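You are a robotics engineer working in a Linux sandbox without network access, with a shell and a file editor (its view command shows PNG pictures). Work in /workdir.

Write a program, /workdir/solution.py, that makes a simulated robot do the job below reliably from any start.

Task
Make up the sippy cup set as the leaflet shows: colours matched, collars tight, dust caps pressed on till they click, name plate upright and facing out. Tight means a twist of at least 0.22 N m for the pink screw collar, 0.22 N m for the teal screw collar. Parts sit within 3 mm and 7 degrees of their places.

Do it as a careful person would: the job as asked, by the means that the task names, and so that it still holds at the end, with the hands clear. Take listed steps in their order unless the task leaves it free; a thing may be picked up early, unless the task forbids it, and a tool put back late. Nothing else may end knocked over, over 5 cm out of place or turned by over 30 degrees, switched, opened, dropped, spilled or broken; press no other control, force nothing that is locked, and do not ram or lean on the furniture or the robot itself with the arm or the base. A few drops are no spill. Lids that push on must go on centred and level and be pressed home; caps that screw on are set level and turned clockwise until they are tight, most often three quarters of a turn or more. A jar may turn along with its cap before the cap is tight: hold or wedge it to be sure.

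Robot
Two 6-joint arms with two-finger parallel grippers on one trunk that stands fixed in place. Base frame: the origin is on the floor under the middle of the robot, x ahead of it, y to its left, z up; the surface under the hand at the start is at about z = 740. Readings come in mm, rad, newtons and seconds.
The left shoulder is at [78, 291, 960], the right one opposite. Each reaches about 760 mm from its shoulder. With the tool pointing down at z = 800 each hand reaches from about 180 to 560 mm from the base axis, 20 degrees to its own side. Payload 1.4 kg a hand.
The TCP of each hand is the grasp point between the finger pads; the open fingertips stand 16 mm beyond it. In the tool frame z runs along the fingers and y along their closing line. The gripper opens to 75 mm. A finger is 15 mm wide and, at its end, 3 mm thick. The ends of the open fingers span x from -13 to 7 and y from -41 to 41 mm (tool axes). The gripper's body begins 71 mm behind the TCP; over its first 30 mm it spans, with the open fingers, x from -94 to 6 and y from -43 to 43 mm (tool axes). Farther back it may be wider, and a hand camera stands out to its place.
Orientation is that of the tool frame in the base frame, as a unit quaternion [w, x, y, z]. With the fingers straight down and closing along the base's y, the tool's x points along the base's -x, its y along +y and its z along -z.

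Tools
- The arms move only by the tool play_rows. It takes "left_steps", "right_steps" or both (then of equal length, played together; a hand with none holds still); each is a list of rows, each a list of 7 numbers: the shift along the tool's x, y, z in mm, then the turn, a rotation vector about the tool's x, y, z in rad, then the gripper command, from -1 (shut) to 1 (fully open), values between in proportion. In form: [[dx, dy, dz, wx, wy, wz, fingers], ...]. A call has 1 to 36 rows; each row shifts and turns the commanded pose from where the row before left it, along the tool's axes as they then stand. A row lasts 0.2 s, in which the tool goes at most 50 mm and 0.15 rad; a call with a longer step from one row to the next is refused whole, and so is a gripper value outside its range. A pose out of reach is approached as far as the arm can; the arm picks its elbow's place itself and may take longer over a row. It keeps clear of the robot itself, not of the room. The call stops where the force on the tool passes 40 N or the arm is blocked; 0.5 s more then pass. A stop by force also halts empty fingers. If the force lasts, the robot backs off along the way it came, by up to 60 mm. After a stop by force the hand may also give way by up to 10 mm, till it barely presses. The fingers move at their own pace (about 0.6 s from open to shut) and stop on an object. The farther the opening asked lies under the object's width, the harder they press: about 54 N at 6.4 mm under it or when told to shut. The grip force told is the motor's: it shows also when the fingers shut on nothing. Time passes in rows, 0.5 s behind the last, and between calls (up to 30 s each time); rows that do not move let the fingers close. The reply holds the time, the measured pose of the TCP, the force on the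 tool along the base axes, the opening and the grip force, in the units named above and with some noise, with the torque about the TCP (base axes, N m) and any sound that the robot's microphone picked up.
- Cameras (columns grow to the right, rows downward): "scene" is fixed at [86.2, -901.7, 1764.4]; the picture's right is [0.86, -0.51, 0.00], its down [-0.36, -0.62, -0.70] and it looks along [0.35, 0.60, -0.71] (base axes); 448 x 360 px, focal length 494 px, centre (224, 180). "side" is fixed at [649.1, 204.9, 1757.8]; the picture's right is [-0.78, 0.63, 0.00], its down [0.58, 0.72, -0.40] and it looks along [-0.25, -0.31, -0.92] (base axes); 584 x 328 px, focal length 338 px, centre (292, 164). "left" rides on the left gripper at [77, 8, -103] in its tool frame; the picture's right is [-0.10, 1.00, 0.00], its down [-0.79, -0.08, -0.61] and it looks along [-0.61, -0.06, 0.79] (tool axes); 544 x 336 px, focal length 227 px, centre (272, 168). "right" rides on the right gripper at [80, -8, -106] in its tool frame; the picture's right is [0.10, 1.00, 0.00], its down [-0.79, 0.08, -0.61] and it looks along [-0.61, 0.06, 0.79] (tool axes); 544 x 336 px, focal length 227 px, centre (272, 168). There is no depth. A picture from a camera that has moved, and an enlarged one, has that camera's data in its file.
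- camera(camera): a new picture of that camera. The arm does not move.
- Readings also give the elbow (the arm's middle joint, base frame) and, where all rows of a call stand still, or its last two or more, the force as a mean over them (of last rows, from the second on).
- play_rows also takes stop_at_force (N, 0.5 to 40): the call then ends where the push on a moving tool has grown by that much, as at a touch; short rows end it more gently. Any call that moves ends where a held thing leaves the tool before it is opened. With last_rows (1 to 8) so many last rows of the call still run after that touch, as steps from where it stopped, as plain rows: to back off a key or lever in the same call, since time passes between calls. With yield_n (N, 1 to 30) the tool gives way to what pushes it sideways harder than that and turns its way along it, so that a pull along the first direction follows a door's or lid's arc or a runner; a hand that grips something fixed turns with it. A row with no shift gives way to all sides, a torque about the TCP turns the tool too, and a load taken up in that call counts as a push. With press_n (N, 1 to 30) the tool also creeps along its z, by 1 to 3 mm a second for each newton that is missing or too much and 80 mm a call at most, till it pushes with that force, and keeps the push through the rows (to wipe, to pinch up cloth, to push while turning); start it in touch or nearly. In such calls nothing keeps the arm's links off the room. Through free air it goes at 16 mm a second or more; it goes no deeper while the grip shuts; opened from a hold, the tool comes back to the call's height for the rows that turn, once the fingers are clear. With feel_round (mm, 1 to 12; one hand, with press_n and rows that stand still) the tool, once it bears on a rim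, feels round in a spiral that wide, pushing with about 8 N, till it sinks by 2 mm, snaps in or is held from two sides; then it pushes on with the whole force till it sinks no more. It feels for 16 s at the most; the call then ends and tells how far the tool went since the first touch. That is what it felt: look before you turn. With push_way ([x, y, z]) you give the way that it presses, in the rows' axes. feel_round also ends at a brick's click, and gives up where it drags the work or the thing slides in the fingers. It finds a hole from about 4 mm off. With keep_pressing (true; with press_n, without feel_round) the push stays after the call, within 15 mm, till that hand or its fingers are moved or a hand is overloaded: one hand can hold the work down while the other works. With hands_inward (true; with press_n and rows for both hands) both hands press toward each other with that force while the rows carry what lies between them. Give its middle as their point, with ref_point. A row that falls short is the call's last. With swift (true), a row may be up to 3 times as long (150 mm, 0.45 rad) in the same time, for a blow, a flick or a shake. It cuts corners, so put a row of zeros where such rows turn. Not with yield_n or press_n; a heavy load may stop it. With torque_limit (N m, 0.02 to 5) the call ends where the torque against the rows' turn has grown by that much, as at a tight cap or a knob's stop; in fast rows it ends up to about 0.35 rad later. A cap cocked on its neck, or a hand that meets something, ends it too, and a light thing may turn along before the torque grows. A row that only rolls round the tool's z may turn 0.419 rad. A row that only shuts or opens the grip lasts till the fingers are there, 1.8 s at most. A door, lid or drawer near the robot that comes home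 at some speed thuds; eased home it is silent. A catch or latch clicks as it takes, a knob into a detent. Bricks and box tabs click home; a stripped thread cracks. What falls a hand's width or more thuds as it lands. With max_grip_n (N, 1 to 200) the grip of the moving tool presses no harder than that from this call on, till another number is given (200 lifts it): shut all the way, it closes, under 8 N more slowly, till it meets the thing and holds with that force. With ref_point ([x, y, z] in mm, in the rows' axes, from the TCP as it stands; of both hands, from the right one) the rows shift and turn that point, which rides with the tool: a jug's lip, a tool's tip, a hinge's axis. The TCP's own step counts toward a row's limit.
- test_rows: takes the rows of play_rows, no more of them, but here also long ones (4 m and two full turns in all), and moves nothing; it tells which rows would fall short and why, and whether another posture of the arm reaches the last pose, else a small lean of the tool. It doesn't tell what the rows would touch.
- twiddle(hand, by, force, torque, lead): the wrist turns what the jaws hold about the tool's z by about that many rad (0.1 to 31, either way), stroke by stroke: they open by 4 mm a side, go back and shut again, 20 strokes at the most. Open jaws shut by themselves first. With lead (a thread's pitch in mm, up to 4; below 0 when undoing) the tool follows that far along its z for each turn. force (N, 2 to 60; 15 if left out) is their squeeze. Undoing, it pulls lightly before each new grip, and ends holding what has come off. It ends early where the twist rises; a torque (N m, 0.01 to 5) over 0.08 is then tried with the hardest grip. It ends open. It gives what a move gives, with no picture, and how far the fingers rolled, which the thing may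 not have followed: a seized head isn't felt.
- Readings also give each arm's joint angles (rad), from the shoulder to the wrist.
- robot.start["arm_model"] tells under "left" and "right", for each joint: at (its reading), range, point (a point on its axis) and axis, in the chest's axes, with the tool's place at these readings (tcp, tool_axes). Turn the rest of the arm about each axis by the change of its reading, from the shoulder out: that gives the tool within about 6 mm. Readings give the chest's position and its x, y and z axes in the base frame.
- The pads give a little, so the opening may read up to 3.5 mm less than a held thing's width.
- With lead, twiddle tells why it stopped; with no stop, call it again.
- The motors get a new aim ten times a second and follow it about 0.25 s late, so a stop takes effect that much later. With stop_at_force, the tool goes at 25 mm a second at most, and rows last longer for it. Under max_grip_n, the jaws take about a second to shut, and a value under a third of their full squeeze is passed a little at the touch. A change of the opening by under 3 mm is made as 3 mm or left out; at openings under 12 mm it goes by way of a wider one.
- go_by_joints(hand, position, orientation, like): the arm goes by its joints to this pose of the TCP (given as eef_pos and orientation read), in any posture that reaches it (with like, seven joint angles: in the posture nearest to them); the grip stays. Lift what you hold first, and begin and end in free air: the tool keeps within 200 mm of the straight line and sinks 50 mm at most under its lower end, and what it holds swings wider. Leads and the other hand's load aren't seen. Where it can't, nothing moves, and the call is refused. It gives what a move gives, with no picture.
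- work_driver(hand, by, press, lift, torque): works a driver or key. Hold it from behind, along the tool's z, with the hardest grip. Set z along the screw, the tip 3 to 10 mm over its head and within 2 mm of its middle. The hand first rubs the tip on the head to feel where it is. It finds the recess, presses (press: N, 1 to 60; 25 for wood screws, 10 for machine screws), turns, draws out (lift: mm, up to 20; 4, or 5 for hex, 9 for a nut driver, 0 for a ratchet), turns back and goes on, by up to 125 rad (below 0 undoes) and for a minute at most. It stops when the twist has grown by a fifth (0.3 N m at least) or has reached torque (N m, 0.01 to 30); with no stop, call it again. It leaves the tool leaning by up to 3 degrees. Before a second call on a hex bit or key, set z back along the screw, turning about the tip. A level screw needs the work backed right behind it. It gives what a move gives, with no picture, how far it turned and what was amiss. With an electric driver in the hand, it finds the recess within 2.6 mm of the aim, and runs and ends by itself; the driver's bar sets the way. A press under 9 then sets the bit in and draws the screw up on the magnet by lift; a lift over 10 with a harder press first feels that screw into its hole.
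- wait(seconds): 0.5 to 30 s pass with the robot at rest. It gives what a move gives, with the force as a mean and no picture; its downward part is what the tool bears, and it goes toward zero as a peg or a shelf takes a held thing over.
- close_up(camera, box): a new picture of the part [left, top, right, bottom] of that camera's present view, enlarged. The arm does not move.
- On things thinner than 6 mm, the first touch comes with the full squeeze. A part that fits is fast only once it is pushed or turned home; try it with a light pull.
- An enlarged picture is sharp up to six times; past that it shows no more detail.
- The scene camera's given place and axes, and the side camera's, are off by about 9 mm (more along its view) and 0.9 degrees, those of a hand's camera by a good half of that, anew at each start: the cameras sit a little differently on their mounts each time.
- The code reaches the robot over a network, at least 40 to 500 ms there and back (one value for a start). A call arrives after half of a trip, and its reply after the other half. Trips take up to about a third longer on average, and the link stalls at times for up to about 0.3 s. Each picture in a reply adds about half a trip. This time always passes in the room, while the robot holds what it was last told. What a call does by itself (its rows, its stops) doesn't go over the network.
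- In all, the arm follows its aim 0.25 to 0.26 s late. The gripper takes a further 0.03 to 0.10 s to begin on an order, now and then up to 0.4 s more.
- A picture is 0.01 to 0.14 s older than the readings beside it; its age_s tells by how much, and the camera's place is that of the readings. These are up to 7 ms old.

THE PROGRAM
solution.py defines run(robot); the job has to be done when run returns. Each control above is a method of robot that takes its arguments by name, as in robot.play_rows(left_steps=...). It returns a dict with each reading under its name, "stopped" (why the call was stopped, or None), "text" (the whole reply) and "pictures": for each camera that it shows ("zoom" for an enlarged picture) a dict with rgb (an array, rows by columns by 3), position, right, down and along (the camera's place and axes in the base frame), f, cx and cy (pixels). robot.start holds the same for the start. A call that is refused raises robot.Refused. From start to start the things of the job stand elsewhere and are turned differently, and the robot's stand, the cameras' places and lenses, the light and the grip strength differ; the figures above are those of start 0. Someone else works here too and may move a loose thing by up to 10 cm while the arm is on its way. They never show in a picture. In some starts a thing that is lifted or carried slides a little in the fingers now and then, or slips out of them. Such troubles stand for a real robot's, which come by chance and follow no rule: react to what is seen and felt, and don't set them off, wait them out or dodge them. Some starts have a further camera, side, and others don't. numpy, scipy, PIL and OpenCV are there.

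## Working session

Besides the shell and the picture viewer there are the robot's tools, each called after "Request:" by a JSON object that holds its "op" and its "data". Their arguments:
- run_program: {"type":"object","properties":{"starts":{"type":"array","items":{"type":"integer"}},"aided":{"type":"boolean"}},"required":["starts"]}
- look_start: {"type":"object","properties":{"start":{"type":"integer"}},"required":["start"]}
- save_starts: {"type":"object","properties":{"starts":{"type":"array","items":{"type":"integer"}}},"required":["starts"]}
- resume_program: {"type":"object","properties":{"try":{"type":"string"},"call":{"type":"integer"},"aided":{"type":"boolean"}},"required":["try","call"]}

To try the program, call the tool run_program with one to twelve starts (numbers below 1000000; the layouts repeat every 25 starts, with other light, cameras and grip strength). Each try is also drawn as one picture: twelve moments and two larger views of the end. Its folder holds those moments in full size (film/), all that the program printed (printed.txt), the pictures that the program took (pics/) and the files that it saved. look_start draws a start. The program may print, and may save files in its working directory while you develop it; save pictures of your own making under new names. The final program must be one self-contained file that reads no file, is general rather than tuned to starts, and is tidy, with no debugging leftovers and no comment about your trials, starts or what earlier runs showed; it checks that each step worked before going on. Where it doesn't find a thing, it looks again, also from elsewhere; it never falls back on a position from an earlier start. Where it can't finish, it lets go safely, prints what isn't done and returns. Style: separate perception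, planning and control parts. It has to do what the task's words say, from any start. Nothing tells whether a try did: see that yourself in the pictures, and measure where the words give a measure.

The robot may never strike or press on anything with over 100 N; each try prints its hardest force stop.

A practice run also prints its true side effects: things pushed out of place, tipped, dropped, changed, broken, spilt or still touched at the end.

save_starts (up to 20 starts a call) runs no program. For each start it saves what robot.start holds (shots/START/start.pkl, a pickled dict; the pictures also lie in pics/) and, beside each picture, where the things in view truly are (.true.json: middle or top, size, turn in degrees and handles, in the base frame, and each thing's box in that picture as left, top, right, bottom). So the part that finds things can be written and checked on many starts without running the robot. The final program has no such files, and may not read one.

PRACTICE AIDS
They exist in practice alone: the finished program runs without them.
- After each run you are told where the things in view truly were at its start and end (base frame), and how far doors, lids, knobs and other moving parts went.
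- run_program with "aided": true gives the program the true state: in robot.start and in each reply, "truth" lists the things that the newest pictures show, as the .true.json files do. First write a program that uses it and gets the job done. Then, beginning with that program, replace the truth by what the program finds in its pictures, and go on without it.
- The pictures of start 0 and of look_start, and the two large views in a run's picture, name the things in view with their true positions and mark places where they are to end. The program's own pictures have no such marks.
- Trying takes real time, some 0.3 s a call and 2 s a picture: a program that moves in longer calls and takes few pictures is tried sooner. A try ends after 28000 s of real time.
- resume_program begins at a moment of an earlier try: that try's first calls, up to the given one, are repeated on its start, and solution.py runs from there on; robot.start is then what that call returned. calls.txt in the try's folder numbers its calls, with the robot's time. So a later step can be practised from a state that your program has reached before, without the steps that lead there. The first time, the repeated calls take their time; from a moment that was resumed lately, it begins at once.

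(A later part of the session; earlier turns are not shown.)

```bash
cd /workdir && cat src/48_scene.py src/49_eye.py src/50_grasps.py src/52_planner.py
```

```text
# ======================================================================
# Perception: all that is known about the table.
# ======================================================================

COLOURS = ("teal", "pink")
# How much a part in the set may differ from where the stand says it is.
PLAY = {"ring": spread((1, 1, 0.5), (0.5, 0.5, 4)), "collar": spread((1, 1, 1.5), (0.2, 0.2, 1)),
        "cap": spread(1, (2, 2, 1)), "plate": spread((0.7, 2, 1), (4, 1.5, 0.7))}
NO_PLAY = spread((1, 1, 0.2), (0.1, 0.1, 1))


def kit():
    """The things to find, the big ones first because they hide the others. A spout is named after its cup."""
    things = [Thing("stand", "stand", colour="wood")]
    things += [Thing(f"block {n}", "block", colour="wood") for n in (1, 2)]
    for kind, shade in (("cup", "pale "), ("ring", ""), ("collar", ""), ("cap", "pale ")):
        things += [Thing(f"{colour} {kind}", kind, colour=shade + colour) for colour in COLOURS]
    things += [Thing(f"{colour} spout", "spout", colour="white") for colour in COLOURS]
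    return things + [Thing("plate", "plate", colour="purple")]


class Scene:
    """The things whose place is known, by name. The parts that are in the set ride on the stand."""

    def __init__(self):
        self.things, self.riders, self.clutter = {}, {}, Clutter([])

    def others(self, *things):
        names = [thing.name for thing in things]
        return [other for other in self.things.values() if other.name not in names]

    def put(self, thing):
        known = self.things.setdefault(thing.name, thing)
        known.pose, known.doubt = thing.pose, thing.doubt
        return known

    def remove(self, thing):
        self.things.pop(thing.name, None)
        self.riders.pop(thing.name, None)

    def mount(self, thing, pose):
        self.put(thing.at(pose, PLAY.get(thing.kind, NO_PLAY)))
        self.riders[thing.name] = inv(self.things["stand"].pose) @ pose

    def carry_riders(self):
        for name, seat in self.riders.items():
            self.things[name].pose = self.things["stand"].pose @ seat

    def stack(self, thing):
        """A thing, and the parts of the set that stand on it if it is the stand or a cup."""
        riders = [self.things[name] for name in self.riders if name != thing.name]
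        if thing.kind == "cup" and thing.name in self.riders:
            return [thing] + [rider for rider in riders if rider.name.split()[0] == thing.name.split()[0]]
        return [thing] + riders * (thing.kind == "stand")

    def is_on_stand(self, thing):
        stand = self.things.get("stand", thing)
        return stand is not thing and np.all(np.abs(apply(inv(stand.pose), thing.middle)) < np.multiply(STAND_SIZE, (0.5, 0.5, 9)))

    def likely_poses(self, thing):
        """Poses worth trying before a search: where the thing was, and where the kit keeps it."""
        poses = [self.things[thing.name].pose] if thing.name in self.things else []
        if thing.kind == "plate":
            poses += [self.things["board"].pose @ level_frame(*HOLDER_AT, yaw) for yaw in (0, np.pi)]
        if thing.kind == "block":
            poses += [frame((*t.middle[:2], BOARD_Z)) for t in self.others()
                      if t.kind == "ring" and t.name not in self.riders]
        return poses

    def find(self, thing, views):
        """Looks for a thing in located pictures, and notes where it is or that it is missing."""
        others, found = self.others(thing), []
        for pose in self.likely_poses(thing):
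            near = best_views(views, thing.at(pose).middle, others)
            if near:
                found.append(judge(thing.at(pose), near, others, 2.5, 2))
        if max((score for score, _ in found), default=0) < 1.5 * BELIEVABLE:
            found += candidates(thing, views, others, hunches(thing, views, others, self.clutter))
        score, best = max(found, key=lambda entry: entry[0], default=(0, None))
        if score > BELIEVABLE:
            self.put(best)
        elif not (thing.kind == "stand" and self.riders):
            self.remove(thing)

    def take_stock(self, views):
        """Finds all the loose things, and then once more those that were hidden by the others."""
        for thing in kit():
            if thing.name not in self.riders:
                self.find(thing, views)
            self.carry_riders()
        for thing in self.missing():
            self.find(thing, views)

    def missing(self):
        return [thing for thing in kit() if thing.name not in self.things]
# ======================================================================
# Perception: what a hand's camera tells.
# ======================================================================

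class Eye:
    """The camera on one hand. It keeps track of where that hand truly is."""

    def __init__(self, robot, arm, scene):
        self.robot, self.arm, self.scene = robot, arm, scene
        told_mount = inv(arm.reading) @ View(robot.start["pictures"][arm.side]).pose
        self.calibration = Calibration(arm.linkage, told_mount)
        self.balance, self.fix = 1.0, np.eye(4)

    @property
    def tool(self):
        return self.fix @ self.calibration.tool(self.arm.reading)

    def reading_for(self, tool):
        return self.calibration.reading(inv(self.fix) @ tool)

    def picture(self):
        return self.robot.camera(camera=self.arm.side)["pictures"][self.arm.side]

    def adapt(self, pictures):
        """Learns the camera's colour cast and its seat on the hand, from pictures taken with open fingers."""
        self.balance = np.median([white_balance(picture["rgb"]) for picture in pictures], axis=0)
        self.calibration.fit_mount([View(picture, None, self.balance) for picture in pictures])

    def view(self, picture, pose=None):
        view = View(picture, pose, self.balance)
        view.block_gripper(self.calibration.mount, self.arm.gap)
        return view

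    def locate(self, picture, reading, others):
        """Makes a view of a picture by finding its camera from the board. Gives it with the camera's doubt."""
        prior, doubt = self.calibration.camera(reading)
        view = self.view(picture, prior)
        return view, locate_camera(view, self.scene.things["board"], others, doubt)

    def overview(self, picture, reading):
        view, doubt = self.locate(picture, reading, self.scene.others())
        self.calibration.learn(reading, view.pose, doubt)
        return view

    def close_up(self, view, P):
        """An enlarged view of these points."""
        uv = view.project(P)[0]
        middle, half = (uv.min(0) + uv.max(0)) / 2, np.maximum(np.ptp(uv, axis=0) / 2 + 14, 45)
        middle = np.clip(middle, 30, view.size - 30)
        box = [int(v) for v in (*np.maximum(middle - half, 0), *np.minimum(middle + half, view.size))]
        return self.view(self.robot.close_up(camera=self.arm.side, box=box)["pictures"]["zoom"], view.pose)

    def follow(self, stack, steps, views, load, doubt):
        """Tracks a thing, with others that stand on it. Gives the fit's quality and the camera's doubt."""
        scene, thing = self.scene, stack[0]
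        whole, ground = grouped(stack), [scene.things["board"]]
        if scene.is_on_stand(thing):
            rest = grouped([part for part in scene.stack(scene.things["stand"]) if part not in stack])
            ground.append(rest.at(rest.pose))
        quality, doubt = track(whole, steps, views, ground, scene.others(*stack) + load, doubt)
        thing.pose = whole.pose
        if thing.kind == "stand":
            scene.carry_riders()
        return quality, doubt

    def look(self, target=None, held=None, steps=(), spot=None):
        """Measures the camera, a held thing and a target, near a spot on it. Tells whether the target is there."""
        scene, mount = self.scene, self.calibration.mount
        load = [held.at(self.tool @ held.pose)] if held else []
        view, doubt = self.locate(self.picture(), self.arm.reading, scene.others() + load)
        if target and scene.is_on_stand(target):
            doubt = self.follow(scene.stack(scene.things["stand"]), PUSHED, [view], load, doubt)[1]
        P = [apply(view.pose @ inv(mount), held.skin)] if held else []
        if target:
            P.append(target.skin if spot is None else target.skin[np.linalg.norm(target.skin - spot, axis=1) < 55])
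        views = [self.close_up(view, np.vstack(P)), view]
        if held:
            held.pose = track_held(held, views[0], mount, scene.others())[1]
            load = [held.at(view.pose @ inv(mount) @ held.pose)]
        there = True
        if target:
            stack = scene.stack(target) if target.kind == "cup" else [target]
            quality, doubt = self.follow(stack, steps, views, load, doubt)
            there = quality >= BELIEVABLE * (0.7 if target.name in scene.riders else 1)
            if target.name not in scene.riders and target.kind not in ("stand", "spout", "plate"):
                there = there and colour_share(target, views[:1], scene.others() + load) > 0.15
        self.calibration.learn(self.arm.reading, view.pose, doubt)
        self.fix = view.pose @ inv(self.calibration.camera(self.arm.reading)[0])
        return there
# ======================================================================
# Planning: the ways to handle each kind of thing.
# ======================================================================

# How hard a kind is gripped (N) and from how far it is approached; how high it is lifted to come clear of its seat,
# how high over the seat it is lined up for the last time, and how high it is let go.
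Handling = collections.namedtuple("Handling", "squeeze stand_off lift entry drop")
HANDLING = {
    "cup": Handling(25, 90, 25, 17, 0.5),
    "ring": Handling(18, 50, 32, 27, 4.0),
    "spout": Handling(10, 55, 20, 9, 0.7),
    "collar": Handling(25, 50, 38, 11, 0.3),
    "cap": Handling(12, 60, 32, 9, 1.3),
    "plate": Handling(35, 50, 24, 17.5, 6.0),
}


class Grasp:
    """A tool pose in a thing's frame, with the thing's width there and a cost.

    The pads meet the thing at a point that lies depth beyond the TCP. Grasps of one family differ only
    by a symmetry of the thing, so that it can be taken with one and set down with another.
    """

    def __init__(self, family, point, depth, width, yaw, tilt, skew=0, roll=0, cost=0.0):
        twist = frame(R=rot([skew * DEG, 0, 0]) @ rot(UP * roll * DEG))
        self.tool = pointing(point, yaw * DEG, tilt * DEG) @ twist @ frame((0, 0, -depth))
        self.family, self.width, self.square = (family, tilt, skew, roll), width, not skew and not roll
        self.cost = cost + (skew / 11) ** 2 + (max(abs(tilt - 15) - 10, 0) / 22) ** 2
        self.opening = min(width + 20, OPENING) if width else 0.0

    def as_held(self, held):
        """This grasp for a thing that truly sits at held in the hand."""
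        other = copy.copy(self)
        other.tool, other.cost = inv(held), 0.0
        return other


def contact(toe, depth, tilt):
    """Where the pads meet a thing's axis when the fingertips reach down to the height toe."""
    return UP * (toe + (16 - depth) * abs(np.cos(tilt * DEG)) + 7 * abs(np.sin(tilt * DEG)))


def round_grasps(toe, depth, width, tilts=range(-35, 92, 7), skews=(0, -10, 10, -20, 20)):
    return [Grasp(toe, contact(toe, depth, tilt), depth, width, yaw, tilt, skew)
            for yaw in range(0, 360, 15) for tilt in tilts for skew in skews]


def ring_grasps():
    """Across the rim, clear of the handles; or, for a ring that lies on its side, by the faces of its rim."""
    across = [Grasp(yaw % 180, contact(43, 11, tilt), 11, 58, yaw, tilt, skew,
                    cost=(max(abs(yaw % 180 - 90) - 40, 0) / 20) ** 2)
              for yaw in (*range(34, 147, 8), *range(214, 327, 8))
              for tilt in range(-49, 57, 7) for skew in (0, -12, 12)]
    by_faces = [Grasp(yaw % 180, rot(UP * yaw * DEG) @ (-26, 0, 50), 10, 8, yaw, tilt, roll=roll)
                for yaw in (*range(45, 136, 15), *range(225, 316, 15)) for tilt in (80, 90) for roll in (-90, 90)]
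    return across + by_faces


def plate_grasps():
    """By its faces, near its upper edge."""
    return [Grasp((x, yaw), (x, 0, 38), 10, PLATE_SIZE[1], yaw, tilt, cost=(x / 20) ** 2)
            for x in range(-32, 33, 8) for yaw in (0, 180) for tilt in range(-10, 51, 5)]


GRASPS = {
    "cup": (round_grasps(52, 0, 58, range(-70, 77, 7), (0, -10, 10))
            + round_grasps(18, 0, 58, range(90, 141, 10), (0, -10, 10))),
    "ring": ring_grasps(),
    "spout": round_grasps(11.6, 10, 23),
    "collar": round_grasps(2.5, 11, 56),
    "cap": round_grasps(3, 8, 48),
    "plate": plate_grasps(),
}
# Shut fingers, with the lowest corner of their tips just over the top of a cap.
POKES = [Grasp(None, contact(CAP_HEIGHT + 4, 16, tilt) + rot(UP * yaw * DEG) @ (5, 0, 0), 16, 0, yaw, tilt)
         for yaw in range(0, 360, 15) for tilt in range(7, 50, 7)]
# ======================================================================
# Planning: where a hand can go, and how a part gets to its place.
# ======================================================================

def backed(tool, distance):
    return tool @ frame((0, 0, -distance))


def carried(poses, points):
    """Points of a frame at each of many poses."""
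    return points @ poses[:, :3, :3].transpose(0, 2, 1) + poses[:, None, :3, 3]


class Planner:
    """Plans for one arm among the things of the scene. A cost is infinite for what cannot be done."""

    def __init__(self, linkage, scene):
        self.linkage, self.scene = linkage, scene

    def strain(self, tools, slack=0.0):
        """The cost of reaching each of these poses."""
        q = self.linkage.inverse(tools)
        room = self.linkage.room(q)
        cost = 2 * ramp(room, 0.4, 0.05) ** 2 + 0.15 * q[:, 5] ** 2 + 0.5 * q[:, 4] ** 2
        return np.where(room > 0.05 - 0.15 * slack, cost, np.inf)

    def tightness(self, tools, gap, things, slack=0.0):
        """The cost of having the gripper at each of these poses among things."""
        P = carried(tools, gripper_skin(gap))
        low = clearance(P, [t for t in things if t.kind == "board"], enough=15).min(1)
        near = clearance(P, [t for t in things if t.kind != "board"], table=False, enough=15).min(1)
        cost = 3 * ramp(near, 14, 2) ** 2 + ramp(low, 4, 1) + 8 * ramp(self.scene.clutter.distance(P).min(1), 12, -40)
        return np.where((low > 1.0 - 2 * slack) & (near > 2.0 - 2.5 * slack), cost, np.inf)

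    def murk(self, tools, thing):
        """The cost of other things standing between the hand's camera and a thing."""
        P = thing.middle + (carried(tools, CAMERA_AT[None]) - thing.middle) * np.linspace(0.2, 1, 12)[:, None]
        others = [t for t in self.scene.others(thing) if length((t.middle - thing.middle)[:2]) > 20]
        gaps = np.minimum(clearance(P, others, table=False), self.scene.clutter.distance(P) + 10)
        return 3 * ramp(gaps.min(1), 12, -12)

    def costs(self, thing, grasps, lift, slack=0.0):
        """The cost of each grasp of a thing as it lies, with the approach and a lift."""
        tools, stand_off = thing.pose @ np.array([g.tool for g in grasps]), HANDLING[thing.kind].stand_off
        stops = tools, frame(UP * lift) @ tools, backed(tools, stand_off)
        costs = np.array([g.cost for g in grasps]) + np.max([self.strain(T, slack) for T in stops], axis=0)
        others, openings = self.scene.others(thing), np.array([g.opening for g in grasps])
        for opening, (share, weight) in itertools.product(set(openings), ((0, 1.0), (0.4, 0.3), (1, 0.3))):
            rows = np.flatnonzero(np.isfinite(costs) & (openings == opening))
            if len(rows):
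                at = backed(tools[rows], share * stand_off)
                costs[rows] += weight * (self.tightness(at, opening, others, slack) + self.murk(at, thing))
                own = clearance(carried(at, gripper_skin(opening)), [thing], table=False, enough=5).min(1)
                costs[rows[own < 2.5 - 5 * slack]] = np.inf
        return costs

    def best(self, thing, grasps, lift=0.0, slack=0.0):
        costs = self.costs(thing, grasps, lift, slack)
        return costs.min(), grasps[costs.argmin()]

    def options(self, thing):
        """For each family, the best grasp of a thing as it lies: {family: (cost, grasp)}."""
        grasps, best = GRASPS[thing.kind], {}
        costs = self.costs(thing, grasps, HANDLING[thing.kind].lift)
        for i in np.argsort(costs)[:np.isfinite(costs).sum()]:
            best.setdefault(grasps[i].family, (costs[i], grasps[i]))
        return best

    def turn(self, thing, angle):
        """How best to turn a thing about its own axis by up to an angle: the cost, the grasp and how far it gets."""
        grasps = np.array([g for g in GRASPS[thing.kind] if g.square])
        worst, choices = np.zeros(len(grasps)), [(np.inf, (None, 0.0))]
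        for share in np.linspace(0, 1, int(abs(angle) / (10 * DEG)) + 2):
            rows = np.isfinite(worst)
            if rows.any():
                costs = self.costs(thing.at(thing.pose @ level_frame(0, 0, 0, share * angle)), grasps[rows], 0.0)
                worst[rows] = np.maximum(worst[rows], costs)
                choices += [(worst.min() + 12 * (1 - share), (grasps[worst.argmin()], share * angle))] * int(share > 0)
        return min(choices, key=lambda choice: choice[0])

    def viewpoint(self, thing, axis=None):
        """A tool pose from which the hand's camera sees a thing well, if need be along an axis; with its cost."""
        ways = list(itertools.product(range(-120, 121, 15), range(-15, 46, 15), (70, 100, 130)))
        tools = np.array([pointing(thing.middle, yaw * DEG, tilt * DEG) @ frame((-25, 0, -distance))
                          for yaw, tilt, distance in ways])
        costs = self.strain(tools) + self.murk(tools, thing) + np.array(ways)[:, 2] / 60
        costs += 3 * self.tightness(frame(-10 * UP) @ tools, OPENING, self.scene.others())
        if axis is not None:
            costs += 5 * (1 - np.abs(unit(carried(tools, CAMERA_AT[None])[:, 0] - thing.middle) @ axis))
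        return costs.min(), tools[costs.argmin()]

    def gaps(self, postures, body):
        """The least clearance of the hand's body and of the forearm in each posture."""
        hand, things = carried(self.linkage.forward(postures), body), self.scene.others()
        forearm = carried(self.linkage.links(postures)[2], np.linspace(*self.linkage.points[2:4], 4))
        gaps = np.minimum(clearance(hand, things).min(1), clearance(forearm, things, enough=100).min(1) - 55)
        return np.minimum(gaps, self.scene.clutter.distance(hand).min(1))

    def line(self, a, b):
        """Postures from a to b, some 12 mm apart."""
        ends = self.linkage.forward(np.array([a, b]))
        n = int(max(np.abs(b - a).max() / 0.05, length(difference(*ends)[:3]) / 12)) + 2
        return np.linspace(a, b, n)

    def path(self, start, goal, body):
        """Tool poses that lead from start to goal through free air, or None."""
        ends = self.linkage.inverse(np.array([start, goal]))
        tight = self.gaps(ends, body)

        def free(a, b):
            postures = self.line(a, b)
            places = self.linkage.forward(postures)[:, None, :3, 3]
            away = np.linalg.norm(places - [start[:3, 3], goal[:3, 3]], axis=-1)
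            return np.all(self.gaps(postures, body) > np.minimum((tight - 1.5 + away / 6).min(1), 25))

        def ways_out(tool, q):
            inward = unit((self.linkage.base - tool[:3, 3]) * [1, 1, 0])
            shifts = [UP * up + inward * back + np.cross(UP, inward) * side
                      for up in (10, 40, 80, 130, 190) for back in (0, 40, 90, 150) for side in (0, -60, 60)]
            postures = self.linkage.inverse(np.array([shifted(tool, s) for s in sorted(shifts, key=length)]))
            return [q, *postures[self.linkage.room(postures) > -0.1]]

        outs, ins = ways_out(start, ends[0]), ways_out(goal, ends[1])
        leads_out = functools.cache(lambda i: i == 0 or free(ends[0], outs[i]))
        leads_in = functools.cache(lambda j: j == 0 or free(ins[j], ends[1]))
        for i, j in sorted(itertools.product(range(len(outs)), range(len(ins))), key=lambda p: p[0] ** 2 + p[1] ** 2):
            if leads_out(i) and leads_in(j) and free(outs[i], ins[j]):
                corners = [ends[0], *[outs[i]] * (i > 0), *[ins[j]] * (j > 0), ends[1]]
                lines = [self.line(a, b)[:0:-2][::-1] for a, b in zip(corners, corners[1:])]
                return self.linkage.forward(np.vstack(lines))
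        return None


# At what tilt the kinds that may have fallen over can be laid down again.
LYING = {"cup": 90 * DEG, "ring": 62 * DEG}
MOVE_COST = 4.0
# One hand takes a thing with a grasp and sets it down at a pose, which is its goal or a way station.
Move = collections.namedtuple("Move", "side grasp pose final")


def free_spots(thing, scene, most=7):
    """Places on the board, in reach of both arms, where a thing can stand with room around it."""
    board, others = scene.things["board"], [t for t in scene.others(thing) if t.kind != "board"]
    P = np.array(list(itertools.product(np.arange(-330, 331, 10.0), np.arange(-70, 71, 10.0), [20.0])))
    P = apply(board.pose, P)
    room = np.min([clearance(P + UP * z, others, False, 100) for z in (0, 30)], axis=0) - thing.shape.radius
    room = np.minimum(room, np.linalg.norm(P - apply(board.pose, HOLDER_AT), axis=1) - 55 - thing.shape.radius)
    merit = np.minimum(room, 35) - np.hypot(P[:, 0] - 400, P[:, 1]) / 8
    merit[room < (-20 if thing.kind in LYING else 6)] = -np.inf
    spots = []
    while len(spots) < most and np.isfinite(merit.max()):
        spots.append(P[merit.argmax()] - 20 * UP)
        merit[np.linalg.norm(P - P[merit.argmax()], axis=1) < 45] = -np.inf
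    return spots


def resting(thing, spot, tilt, yaw):
    """The pose of a thing that lies over a spot with this tilt about its own x."""
    R = rot(UP * yaw) @ rot([tilt, 0, 0])
    return frame(np.r_[(spot - R @ thing.shape.middle)[:2], spot[2] - (thing.shape.skin @ R[2]).min()], R)


def way_stations(thing, scene):
    """Poses in which a thing may be set down on its way."""
    spots, yaws = free_spots(thing, scene), np.radians(np.arange(0, 360, 20))
    if thing.kind == "ring":
        blocks = [t for t in scene.others(thing) if t.kind == "block"]
        poses = [level_frame(*(b.pose[:3, 3] + UP * RING_ON_BLOCK), yaw) for b in blocks for yaw in yaws[:9]]
    elif thing.kind == "plate":
        poses = [scene.things["board"].pose @ level_frame(*HOLDER_AT, yaw) for yaw in (0, np.pi)]
    else:
        poses = [frame(spot) for spot in spots]
    if lean(thing.pose) > 40 * DEG and thing.kind in LYING:
        poses += [resting(thing, spot, LYING[thing.kind], yaw) for spot in spots[:3] for yaw in yaws]

    def in_the_way(other, pose):
        under = other.kind == "board" or other is support(pose, scene)
        return not under and other.distance(thing.at(pose).skin).min() < 8

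    return [pose for pose in poses if not any(in_the_way(other, pose) for other in scene.others(thing))]


def support(pose, scene):
    """The block under a pose, or else the board."""
    blocks = [t for t in scene.others() if t.kind == "block" and length((t.pose - pose)[:2, 3]) < 5]
    return blocks[0] if blocks else scene.things["board"]


def plan_move(thing, goal, scene, planners):
    """The first move of the cheapest chain that brings a thing to its goal, or None."""
    poses = [thing.pose, goal, *way_stations(thing, scene)]
    rises = [0.0, HANDLING[thing.kind].drop] + [0.0] * len(poses)
    options = functools.cache(lambda i, side: planners[side].options(thing.at(shifted(poses[i], UP * rises[i]))))

    def moves(i, j):
        return [(cost + options(j, side)[family][0] + MOVE_COST * (j > 1), Move(side, grasp, poses[j], j == 1))
                for side in planners for family, (cost, grasp) in options(i, side).items()
                if family in options(j, side)]

    reached, done = {0: (0.0, None)}, set()
    while waiting := reached.keys() - done:
        i = min(waiting, key=lambda k: reached[k][0])
        cost, first = reached[i]
        if i == 1:
            return first
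        done.add(i)
        for j in sorted(set(range(len(poses))) - done):
            if cost + MOVE_COST * (j > 1) < reached.get(1, [np.inf])[0]:
                step, move = min(moves(i, j), key=lambda m: m[0], default=(np.inf, None))
                if cost + step < reached.get(j, [np.inf])[0]:
                    reached[j] = cost + step, first or move
    return None
```

```bash
cd /workdir && cat src/70_arm.py src/72_hand.py src/74_skills.py
```

```text
# ======================================================================
# Control: one arm, moved by what its motors read.
# ======================================================================

class Arm:
    """Plays rows, and keeps track of the pose that the arm was last told to take and how far it sags from that."""

    MOST_ROWS = 36
    STIFFNESS = 2.3

    def __init__(self, robot, side):
        self.robot, self.side = robot, side
        chest = frame(robot.start["chest position"], np.transpose(robot.start["chest axes"]))
        self.linkage = Linkage(robot.start["arm_model"][side], chest)
        self.clicks = 0
        self.note(robot.start)
        self.aim, self.jaws = self.reading, 1.0
        self.sag, self.free_sag, self.steps = np.zeros(6), np.zeros(6), 0

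    def note(self, reply):
        w, x, y, z = reply[self.side + "_orientation"]
        self.reading = frame(reply[self.side + "_eef_pos"], Rotation.from_quat([x, y, z, w]).as_matrix())
        self.gap = reply[self.side + "_finger_gap"]
        self.force = np.array(reply[self.side + "_contact_force"])
        self.moment = np.array(reply[self.side + "_moment"])
        self.clicks += bool(re.search("heard:.*(snap|click)", reply["text"]))

    def rows_through(self, poses, pace):
        rows, at = [], self.aim
        for pose in poses:
            step = difference(pose, at)
            n = int(np.ceil(max(length(step[:3]) / pace, length(step[3:]) / 0.13, 1e-6)))
            for i in range(n):
                axes = between(at, pose, i / n)[:3, :3]
                rows.append([*(step[:3] @ axes / n), *(step[3:] @ axes / n)])
            at = pose
        return rows

    def play(self, poses=(), pace=35.0, rest=1, **options):
        """Goes through poses at pace mm a row, then stands for some rows. Tells why it stopped, if it did."""
        rows = self.rows_through(poses, pace) + [[0.0] * 6] * rest
        rows = [[float(v) for v in (*row, self.jaws)] for row in rows]
        for first in range(0, len(rows), self.MOST_ROWS):
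            reply = self.robot.play_rows(**{self.side + "_steps": rows[first:first + self.MOST_ROWS]}, **options)
            self.note(reply)
            if reply["stopped"]:
                self.aim = self.reading
                return reply["stopped"]
        self.aim = poses[-1] if len(poses) else self.aim
        return None

    def go(self, readings, **options):
        """Moves so that the motors read these poses in turn, allowing for how the arm sags and trails."""
        far = length(difference(readings[-1], self.reading)[:3]) > 8
        stopped = self.play([nudged(pose, self.sag) for pose in readings], **options)
        self.steps = 0 if far or stopped else self.steps + 1
        gain = (1.0, 0.7, 0.5, 0.35)[min(self.steps, 3)]
        self.sag = self.sag + gain * (difference(self.aim, self.reading) - self.sag)
        return stopped

    @contextlib.contextmanager
    def touching(self):
        """Keeps what the arm yields while it presses on something from counting as its sag afterwards."""
        self.free_sag = self.sag
        try:
            yield
        finally:
            self.sag, self.steps = self.free_sag, 0

    def bear(self, reading, force, **options):
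        """Goes to a pose at whatever height presses down with about this force. The wrist's yield turns with it."""
        turn = rot(UP * difference(reading, self.reading)[5])
        self.sag, self.steps = self.free_sag + ((self.sag - self.free_sag).reshape(2, 3) @ turn.T).ravel(), 0
        sink = np.clip((force - self.force[2]) / self.STIFFNESS, -4, 4)
        return self.go([shifted(reading, UP * (self.reading[2, 3] - sink - reading[2, 3]))], pace=5.0, **options)
# ======================================================================
# Control: a hand, moved by where it truly is.
# ======================================================================

class Mishap(Exception):
    """A step did not go as planned; the job takes stock and tries again."""


class Hand:
    """An arm with its gripper and its camera.

    A held thing has its pose in the tool frame. A seat is a pose in the frame of an anchor, the thing it is on.
    """

    def __init__(self, robot, side, scene):
        self.side, self.sign, self.scene = side, 1 if side == "left" else -1, scene
        self.arm = Arm(robot, side)
        self.eye = Eye(robot, self.arm, scene)
        self.planner = Planner(self.arm.linkage, scene)
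        self.grasp = self.handling = self.held = self.source = None
        self.grip_gap, self.parked = 0.0, False

    @property
    def load(self):
        """The held thing as it lies in the room."""
        return self.held.at(self.eye.tool @ self.held.pose)

    def look(self, target=None, steps=(), spot=None):
        if not self.eye.look(target, self.held, steps, spot):
            raise Mishap(f"the {target.name} is not where it should be")

    def check(self, stopped):
        """Raises a mishap if a move that should have met nothing lost its load or was stopped."""
        if self.held and self.arm.gap < 0.6 * self.grip_gap:
            name, self.held = self.held.name, None
            raise Mishap(f"the {name} slipped out of the fingers")
        if stopped:
            raise Mishap(f"the {self.side} arm was stopped: {stopped}")

    # ---- moving

    def follow(self, tools, pace):
        self.check(self.arm.go([self.eye.reading_for(tool) for tool in tools], pace=pace))

    def glide(self, tool, within=1.0):
        """Goes straight to a pose and settles on it."""
        wanted = self.eye.reading_for(tool)
        for _ in range(7):
            miss = difference(wanted, self.arm.reading)
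            if length(miss[:3] * [1, 1, 0.7]) < within and length(miss[3:]) < max(within, 0.8) * DEG:
                return
            self.check(self.arm.go([wanted], pace=14.0))
        if length(difference(wanted, self.arm.reading)[:3]) > within + 5:
            raise Mishap(f"the {self.side} arm falls short")

    def rise(self, height):
        self.glide(shifted(self.eye.tool, UP * height), within=2.5)

    def travel(self, tool, within=2.0):
        """Goes to a pose through free air."""
        body = gripper_skin(round(self.arm.gap))
        path = self.planner.path(self.eye.tool, tool, np.vstack([body, self.held.skin[::3]]) if self.held else body)
        if path is None:
            raise Mishap(f"the {self.side} arm has no free way")
        self.eye.fix, self.parked = np.eye(4), False
        self.follow(path, 40.0)
        self.glide(tool, within)

    def park(self):
        if not self.parked:
            self.travel(pointing((230, self.sign * 430, 1000), self.sign * 0.5, 0), within=15)
            self.parked = True

    def open(self, gap=OPENING):
        self.held, jaws = None, 2 * gap / OPENING - 1
        if jaws != self.arm.jaws:
            self.arm.jaws = jaws
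            self.check(self.arm.play(rest=2))

    def inspect(self, thing, viewpoint, steps=()):
        self.open()
        self.travel(viewpoint, within=6)
        self.look(thing, steps)

    # ---- taking

    def approach(self, thing, grasp):
        """Brings the fingers to a thing, making sure on the way of where it lies."""
        planned, self.handling = thing.pose @ grasp.tool, HANDLING[thing.kind]
        self.open(grasp.opening)
        self.travel(backed(planned, self.handling.stand_off), within=3)
        for distance in (14, 0):
            self.look(thing, () if thing.name in self.scene.riders else PUSHED)
            miss = difference(thing.pose @ grasp.tool, planned)
            if length(miss[:3]) > 10 or length(miss[3:]) > 12 * DEG:
                raise Mishap(f"the {thing.name} lies differently")
            self.grasp = grasp
            self.glide(backed(thing.pose @ grasp.tool, distance), within=1.5 if distance else 1.0)

    def grip(self, thing, grasp, force):
        self.approach(thing, grasp)
        self.arm.jaws = -1.0
        self.check(self.arm.play(rest=3, max_grip_n=force))
        self.grip_gap = self.arm.gap
        if not max(grasp.width - 5, 1) < self.grip_gap < grasp.width + 5:
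            raise Mishap(f"the fingers missed the {thing.name}")

    def withdraw(self):
        """Opens the fingers and backs them away from what they were at."""
        grasp, self.grasp = self.grasp, None
        if grasp:
            self.open(grasp.opening)
            self.glide(backed(self.eye.tool, self.handling.stand_off), within=3)

    def take(self, thing, grasp):
        """Grips a thing and lifts it."""
        self.grip(thing, grasp, HANDLING[thing.kind].squeeze)
        held = inv(self.eye.tool) @ thing.pose
        held = shifted(held, [0, -apply(held @ grasp.tool, PAD_MIDDLE)[1], 0])
        swing = 0.7 if thing.kind == "plate" else 4
        self.held, self.source = thing.at(held, spread((1.5, 0.7, 1.5), (2.5, swing, 1.5))), thing.pose
        self.scene.remove(thing)
        self.rise(self.handling.lift)
        self.look()

    # ---- setting down

    def best_hold(self, pose, spin=True):
        """The cost of setting the held thing down at a pose, and which of its like ways round is best for that."""
        kind = self.held.kind
        yaws = np.arange(0, 360, 360 if not spin or kind == "plate" else 5 if kind in ROUND else 180) * DEG
        holds = [self.grasp.as_held(self.held.pose @ level_frame(0, 0, 0, yaw)) for yaw in yaws]
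        thing = self.held.at(shifted(pose, UP * self.handling.drop))
        cost, hold = self.planner.best(thing, holds, self.handling.lift - self.handling.drop, slack=1.0)
        return cost, inv(hold.tool)

    def over(self, anchor, seat, height):
        """The tool pose that has the held thing at a height over a seat."""
        return shifted(anchor.pose @ seat, UP * height) @ inv(self.held.pose)

    def look_at_seat(self, anchor, seat):
        steps = () if anchor.name in self.scene.riders else PUSHED
        self.look(None if anchor.kind == "board" else anchor, steps, (anchor.pose @ seat)[:3, 3])

    def line_up(self, anchor, seat, height, within):
        """Brings the held thing to a height over its seat, by sight."""
        for _ in range(4):
            self.look_at_seat(anchor, seat)
            miss = difference(shifted(anchor.pose @ seat, UP * height), self.load.pose)
            askew = length(miss[3:5] if self.held.kind in ROUND else miss[3:])
            if length(miss[:2]) < within and abs(miss[2]) < 2 and askew < 1.5 * DEG:
                return
            if askew > 10 * DEG and np.isinf(self.best_hold(anchor.pose @ seat, spin=False)[0]):
                raise Mishap(f"the {self.held.name} has swung round in the fingers")
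            self.glide(self.over(anchor, seat, height), within=0.8 * within)

    def lower(self, anchor, seat, height, firmness=15.0):
        """Lowers the held thing over its seat in short steps, until it is borne up that firmly. Tells if it got down."""
        wanted, sag = self.eye.reading_for(self.over(anchor, seat, height)), self.arm.sag
        fall, free = self.arm.reading[2, 3] - wanted[2, 3], self.arm.force[2]
        for i, above in enumerate(np.linspace(fall, 0, int(abs(fall) / 3.2) + 2)[1:]):
            self.check(self.arm.go([shifted(wanted, UP * above)], pace=2.5))
            free = free if i else max(free, self.arm.force[2])
            if self.arm.force[2] > free + firmness:
                self.arm.sag = sag
                return False
        return True

    def drop_in(self, anchor, seat, firmness):
        self.line_up(anchor, seat, self.handling.entry, 2.0 if anchor.kind == "board" else 0.8)
        self.lower(anchor, seat, self.handling.drop, firmness)

    def slot_in(self, anchor, seat, firmness):
        """Feels one lower corner of the plate into its slot, slides it to the slot's end and lowers the other one."""
        end = np.sign(apply(inv(self.held.pose), CAMERA_AT)[0])

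        def cocked(degrees, inside, aside=0.0):
            swung = turned(np.eye(4), [0, end * degrees * DEG, 0], [end * PLATE_SIZE[0] / 2, 0, 0])
            return seat @ shifted(swung, [-end * inside, aside, 0])

        self.line_up(anchor, cocked(7, 4), self.handling.entry, 0.8)
        zigzag = [(cocked(7, 4, (-1) ** i * (1 + i / 4)), height) for i, height in enumerate(np.arange(15, 8, -0.6))]
        for stops in (zigzag + [(cocked(7, 4), 8)], [(cocked(7, -5), 8)], [(cocked(1, -5), 8)]):
            with self.arm.touching():
                self.follow([self.over(anchor, *stop) for stop in stops], 2.5)
        self.lower(anchor, cocked(0, -2), self.handling.drop, firmness)

    def set_down(self, anchor, seat):
        """Carries the held thing to a seat and lets go of it there. Gives the thing as it then lies."""
        cost, self.held.pose = self.best_hold(anchor.pose @ seat)
        if np.isinf(cost):
            raise Mishap(f"the {self.held.name} cannot be set down as it is held")
        self.travel(self.over(anchor, seat, self.handling.lift))
        self.line_up(anchor, seat, self.handling.lift, 1.5)
        self.lower(anchor, seat, self.handling.entry)
        for firmness in (7, 10, 13):
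            (self.slot_in if self.held.kind == "plate" else self.drop_in)(anchor, seat, firmness)
            self.look_at_seat(anchor, seat)
            if sits(self.load, shifted(anchor.pose @ seat, UP * self.handling.drop)):
                thing = self.scene.put(self.held.at(anchor.pose @ seat, spread(1.5, 3)))
                self.withdraw()
                return thing
            self.rise(max(self.handling.entry - (self.load.pose - anchor.pose @ seat)[2, 3], 4))
        raise Mishap(f"the {self.held.name} will not go home")

    def abandon(self):
        """Lowers the held thing until it meets something, and lets go."""
        self.arm.play([shifted(self.arm.aim, UP * (TABLE_Z - self.load.skin[:, 2].min()))], 5.0, stop_at_force=8)
        self.withdraw()
# ======================================================================
# Control: screwing a collar down, turning a ring and pressing a cap on.
# ======================================================================

TIGHT_TWIST = 0.22
STROKE = 150 * DEG
# The collar runs down under a light press. Under the hard one, the cup's foot takes more than the tight twist.
LIGHT_PRESS, HARD_PRESS, CAP_PRESS = 14.0, 31.0, 36.0


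class Thread:
    """What has been felt while screwing one collar down. Twists count from that of free running."""

    RUN_IN, LONGEST_RUN = 120 * DEG, 620 * DEG

    def __init__(self):
        self.angle, self.running, self.twists = 0.0, [], []

    def note(self, step, twist):
        self.angle += step
        if self.angle <= self.RUN_IN:
            self.running.append(twist)
        else:
            self.twists.append(twist - np.median(self.running))

    @property
    def snug(self):
        return self.angle > self.LONGEST_RUN or max(self.twists, default=0) > 0.6 * TIGHT_TWIST

    @property
    def tight(self):
        twists = np.array(self.twists) / TIGHT_TWIST
        return np.sum(twists > 1.3) >= 2 or np.any(twists > 1.8)


def screw(hand, collar, grasp, angle, thread):
    """One clockwise stroke on a collar, pressing it down so that the cup stays. It ends early when it is tight."""
    hand.grip(collar, grasp, 45)
    arm, start, axis, turn = hand.arm, hand.eye.tool, collar.middle, 0.0

    def tool():
        return shifted(turned(start, -UP * turn, axis), -UP * THREAD_PITCH * turn / (2 * np.pi))

    with arm.touching():
        waited, stopped = 0, None
        while turn < angle and not (thread.tight or stopped):
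            press, step = (HARD_PRESS, 4 * DEG) if thread.snug else (LIGHT_PRESS, 10 * DEG)
            waited = waited + 1 if arm.force[2] < press - 5 and waited < 5 else 0
            step = 0.0 if waited else min(step, angle - turn)
            turn += step
            stopped = arm.bear(hand.eye.reading_for(tool()), press, torque_limit=0.6)
            if step:
                thread.note(step, arm.moment[2] + np.cross((hand.eye.tool[:3, 3] - axis) / 1000, arm.force)[2])
    hand.follow([tool()], 5.0)
    hand.withdraw()


def swivel(hand, ring, grasp, angle):
    """Turns a ring on its cup."""
    hand.grip(ring, grasp, 10)
    angles = np.linspace(0, angle, int(abs(angle) / (8 * DEG)) + 2)[1:]
    tools = [turned(hand.eye.tool, UP * a, ring.middle) for a in angles]
    hand.follow(tools, 8.0)
    hand.glide(tools[-1])
    hand.withdraw()


def press_on(hand, cap, poke):
    """Presses a cap down with shut fingertips, ever harder, until it clicks."""
    hand.approach(cap, poke)
    arm, clicks, over = hand.arm, hand.arm.clicks, hand.eye.tool
    with arm.touching():
        for _ in range(10):
            if arm.bear(hand.eye.reading_for(over), CAP_PRESS) or arm.clicks > clicks:
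                break
        else:
            arm.go([shifted(arm.reading, -6 * UP)], pace=6.0)
    hand.follow([over], 8.0)
    hand.withdraw()
```

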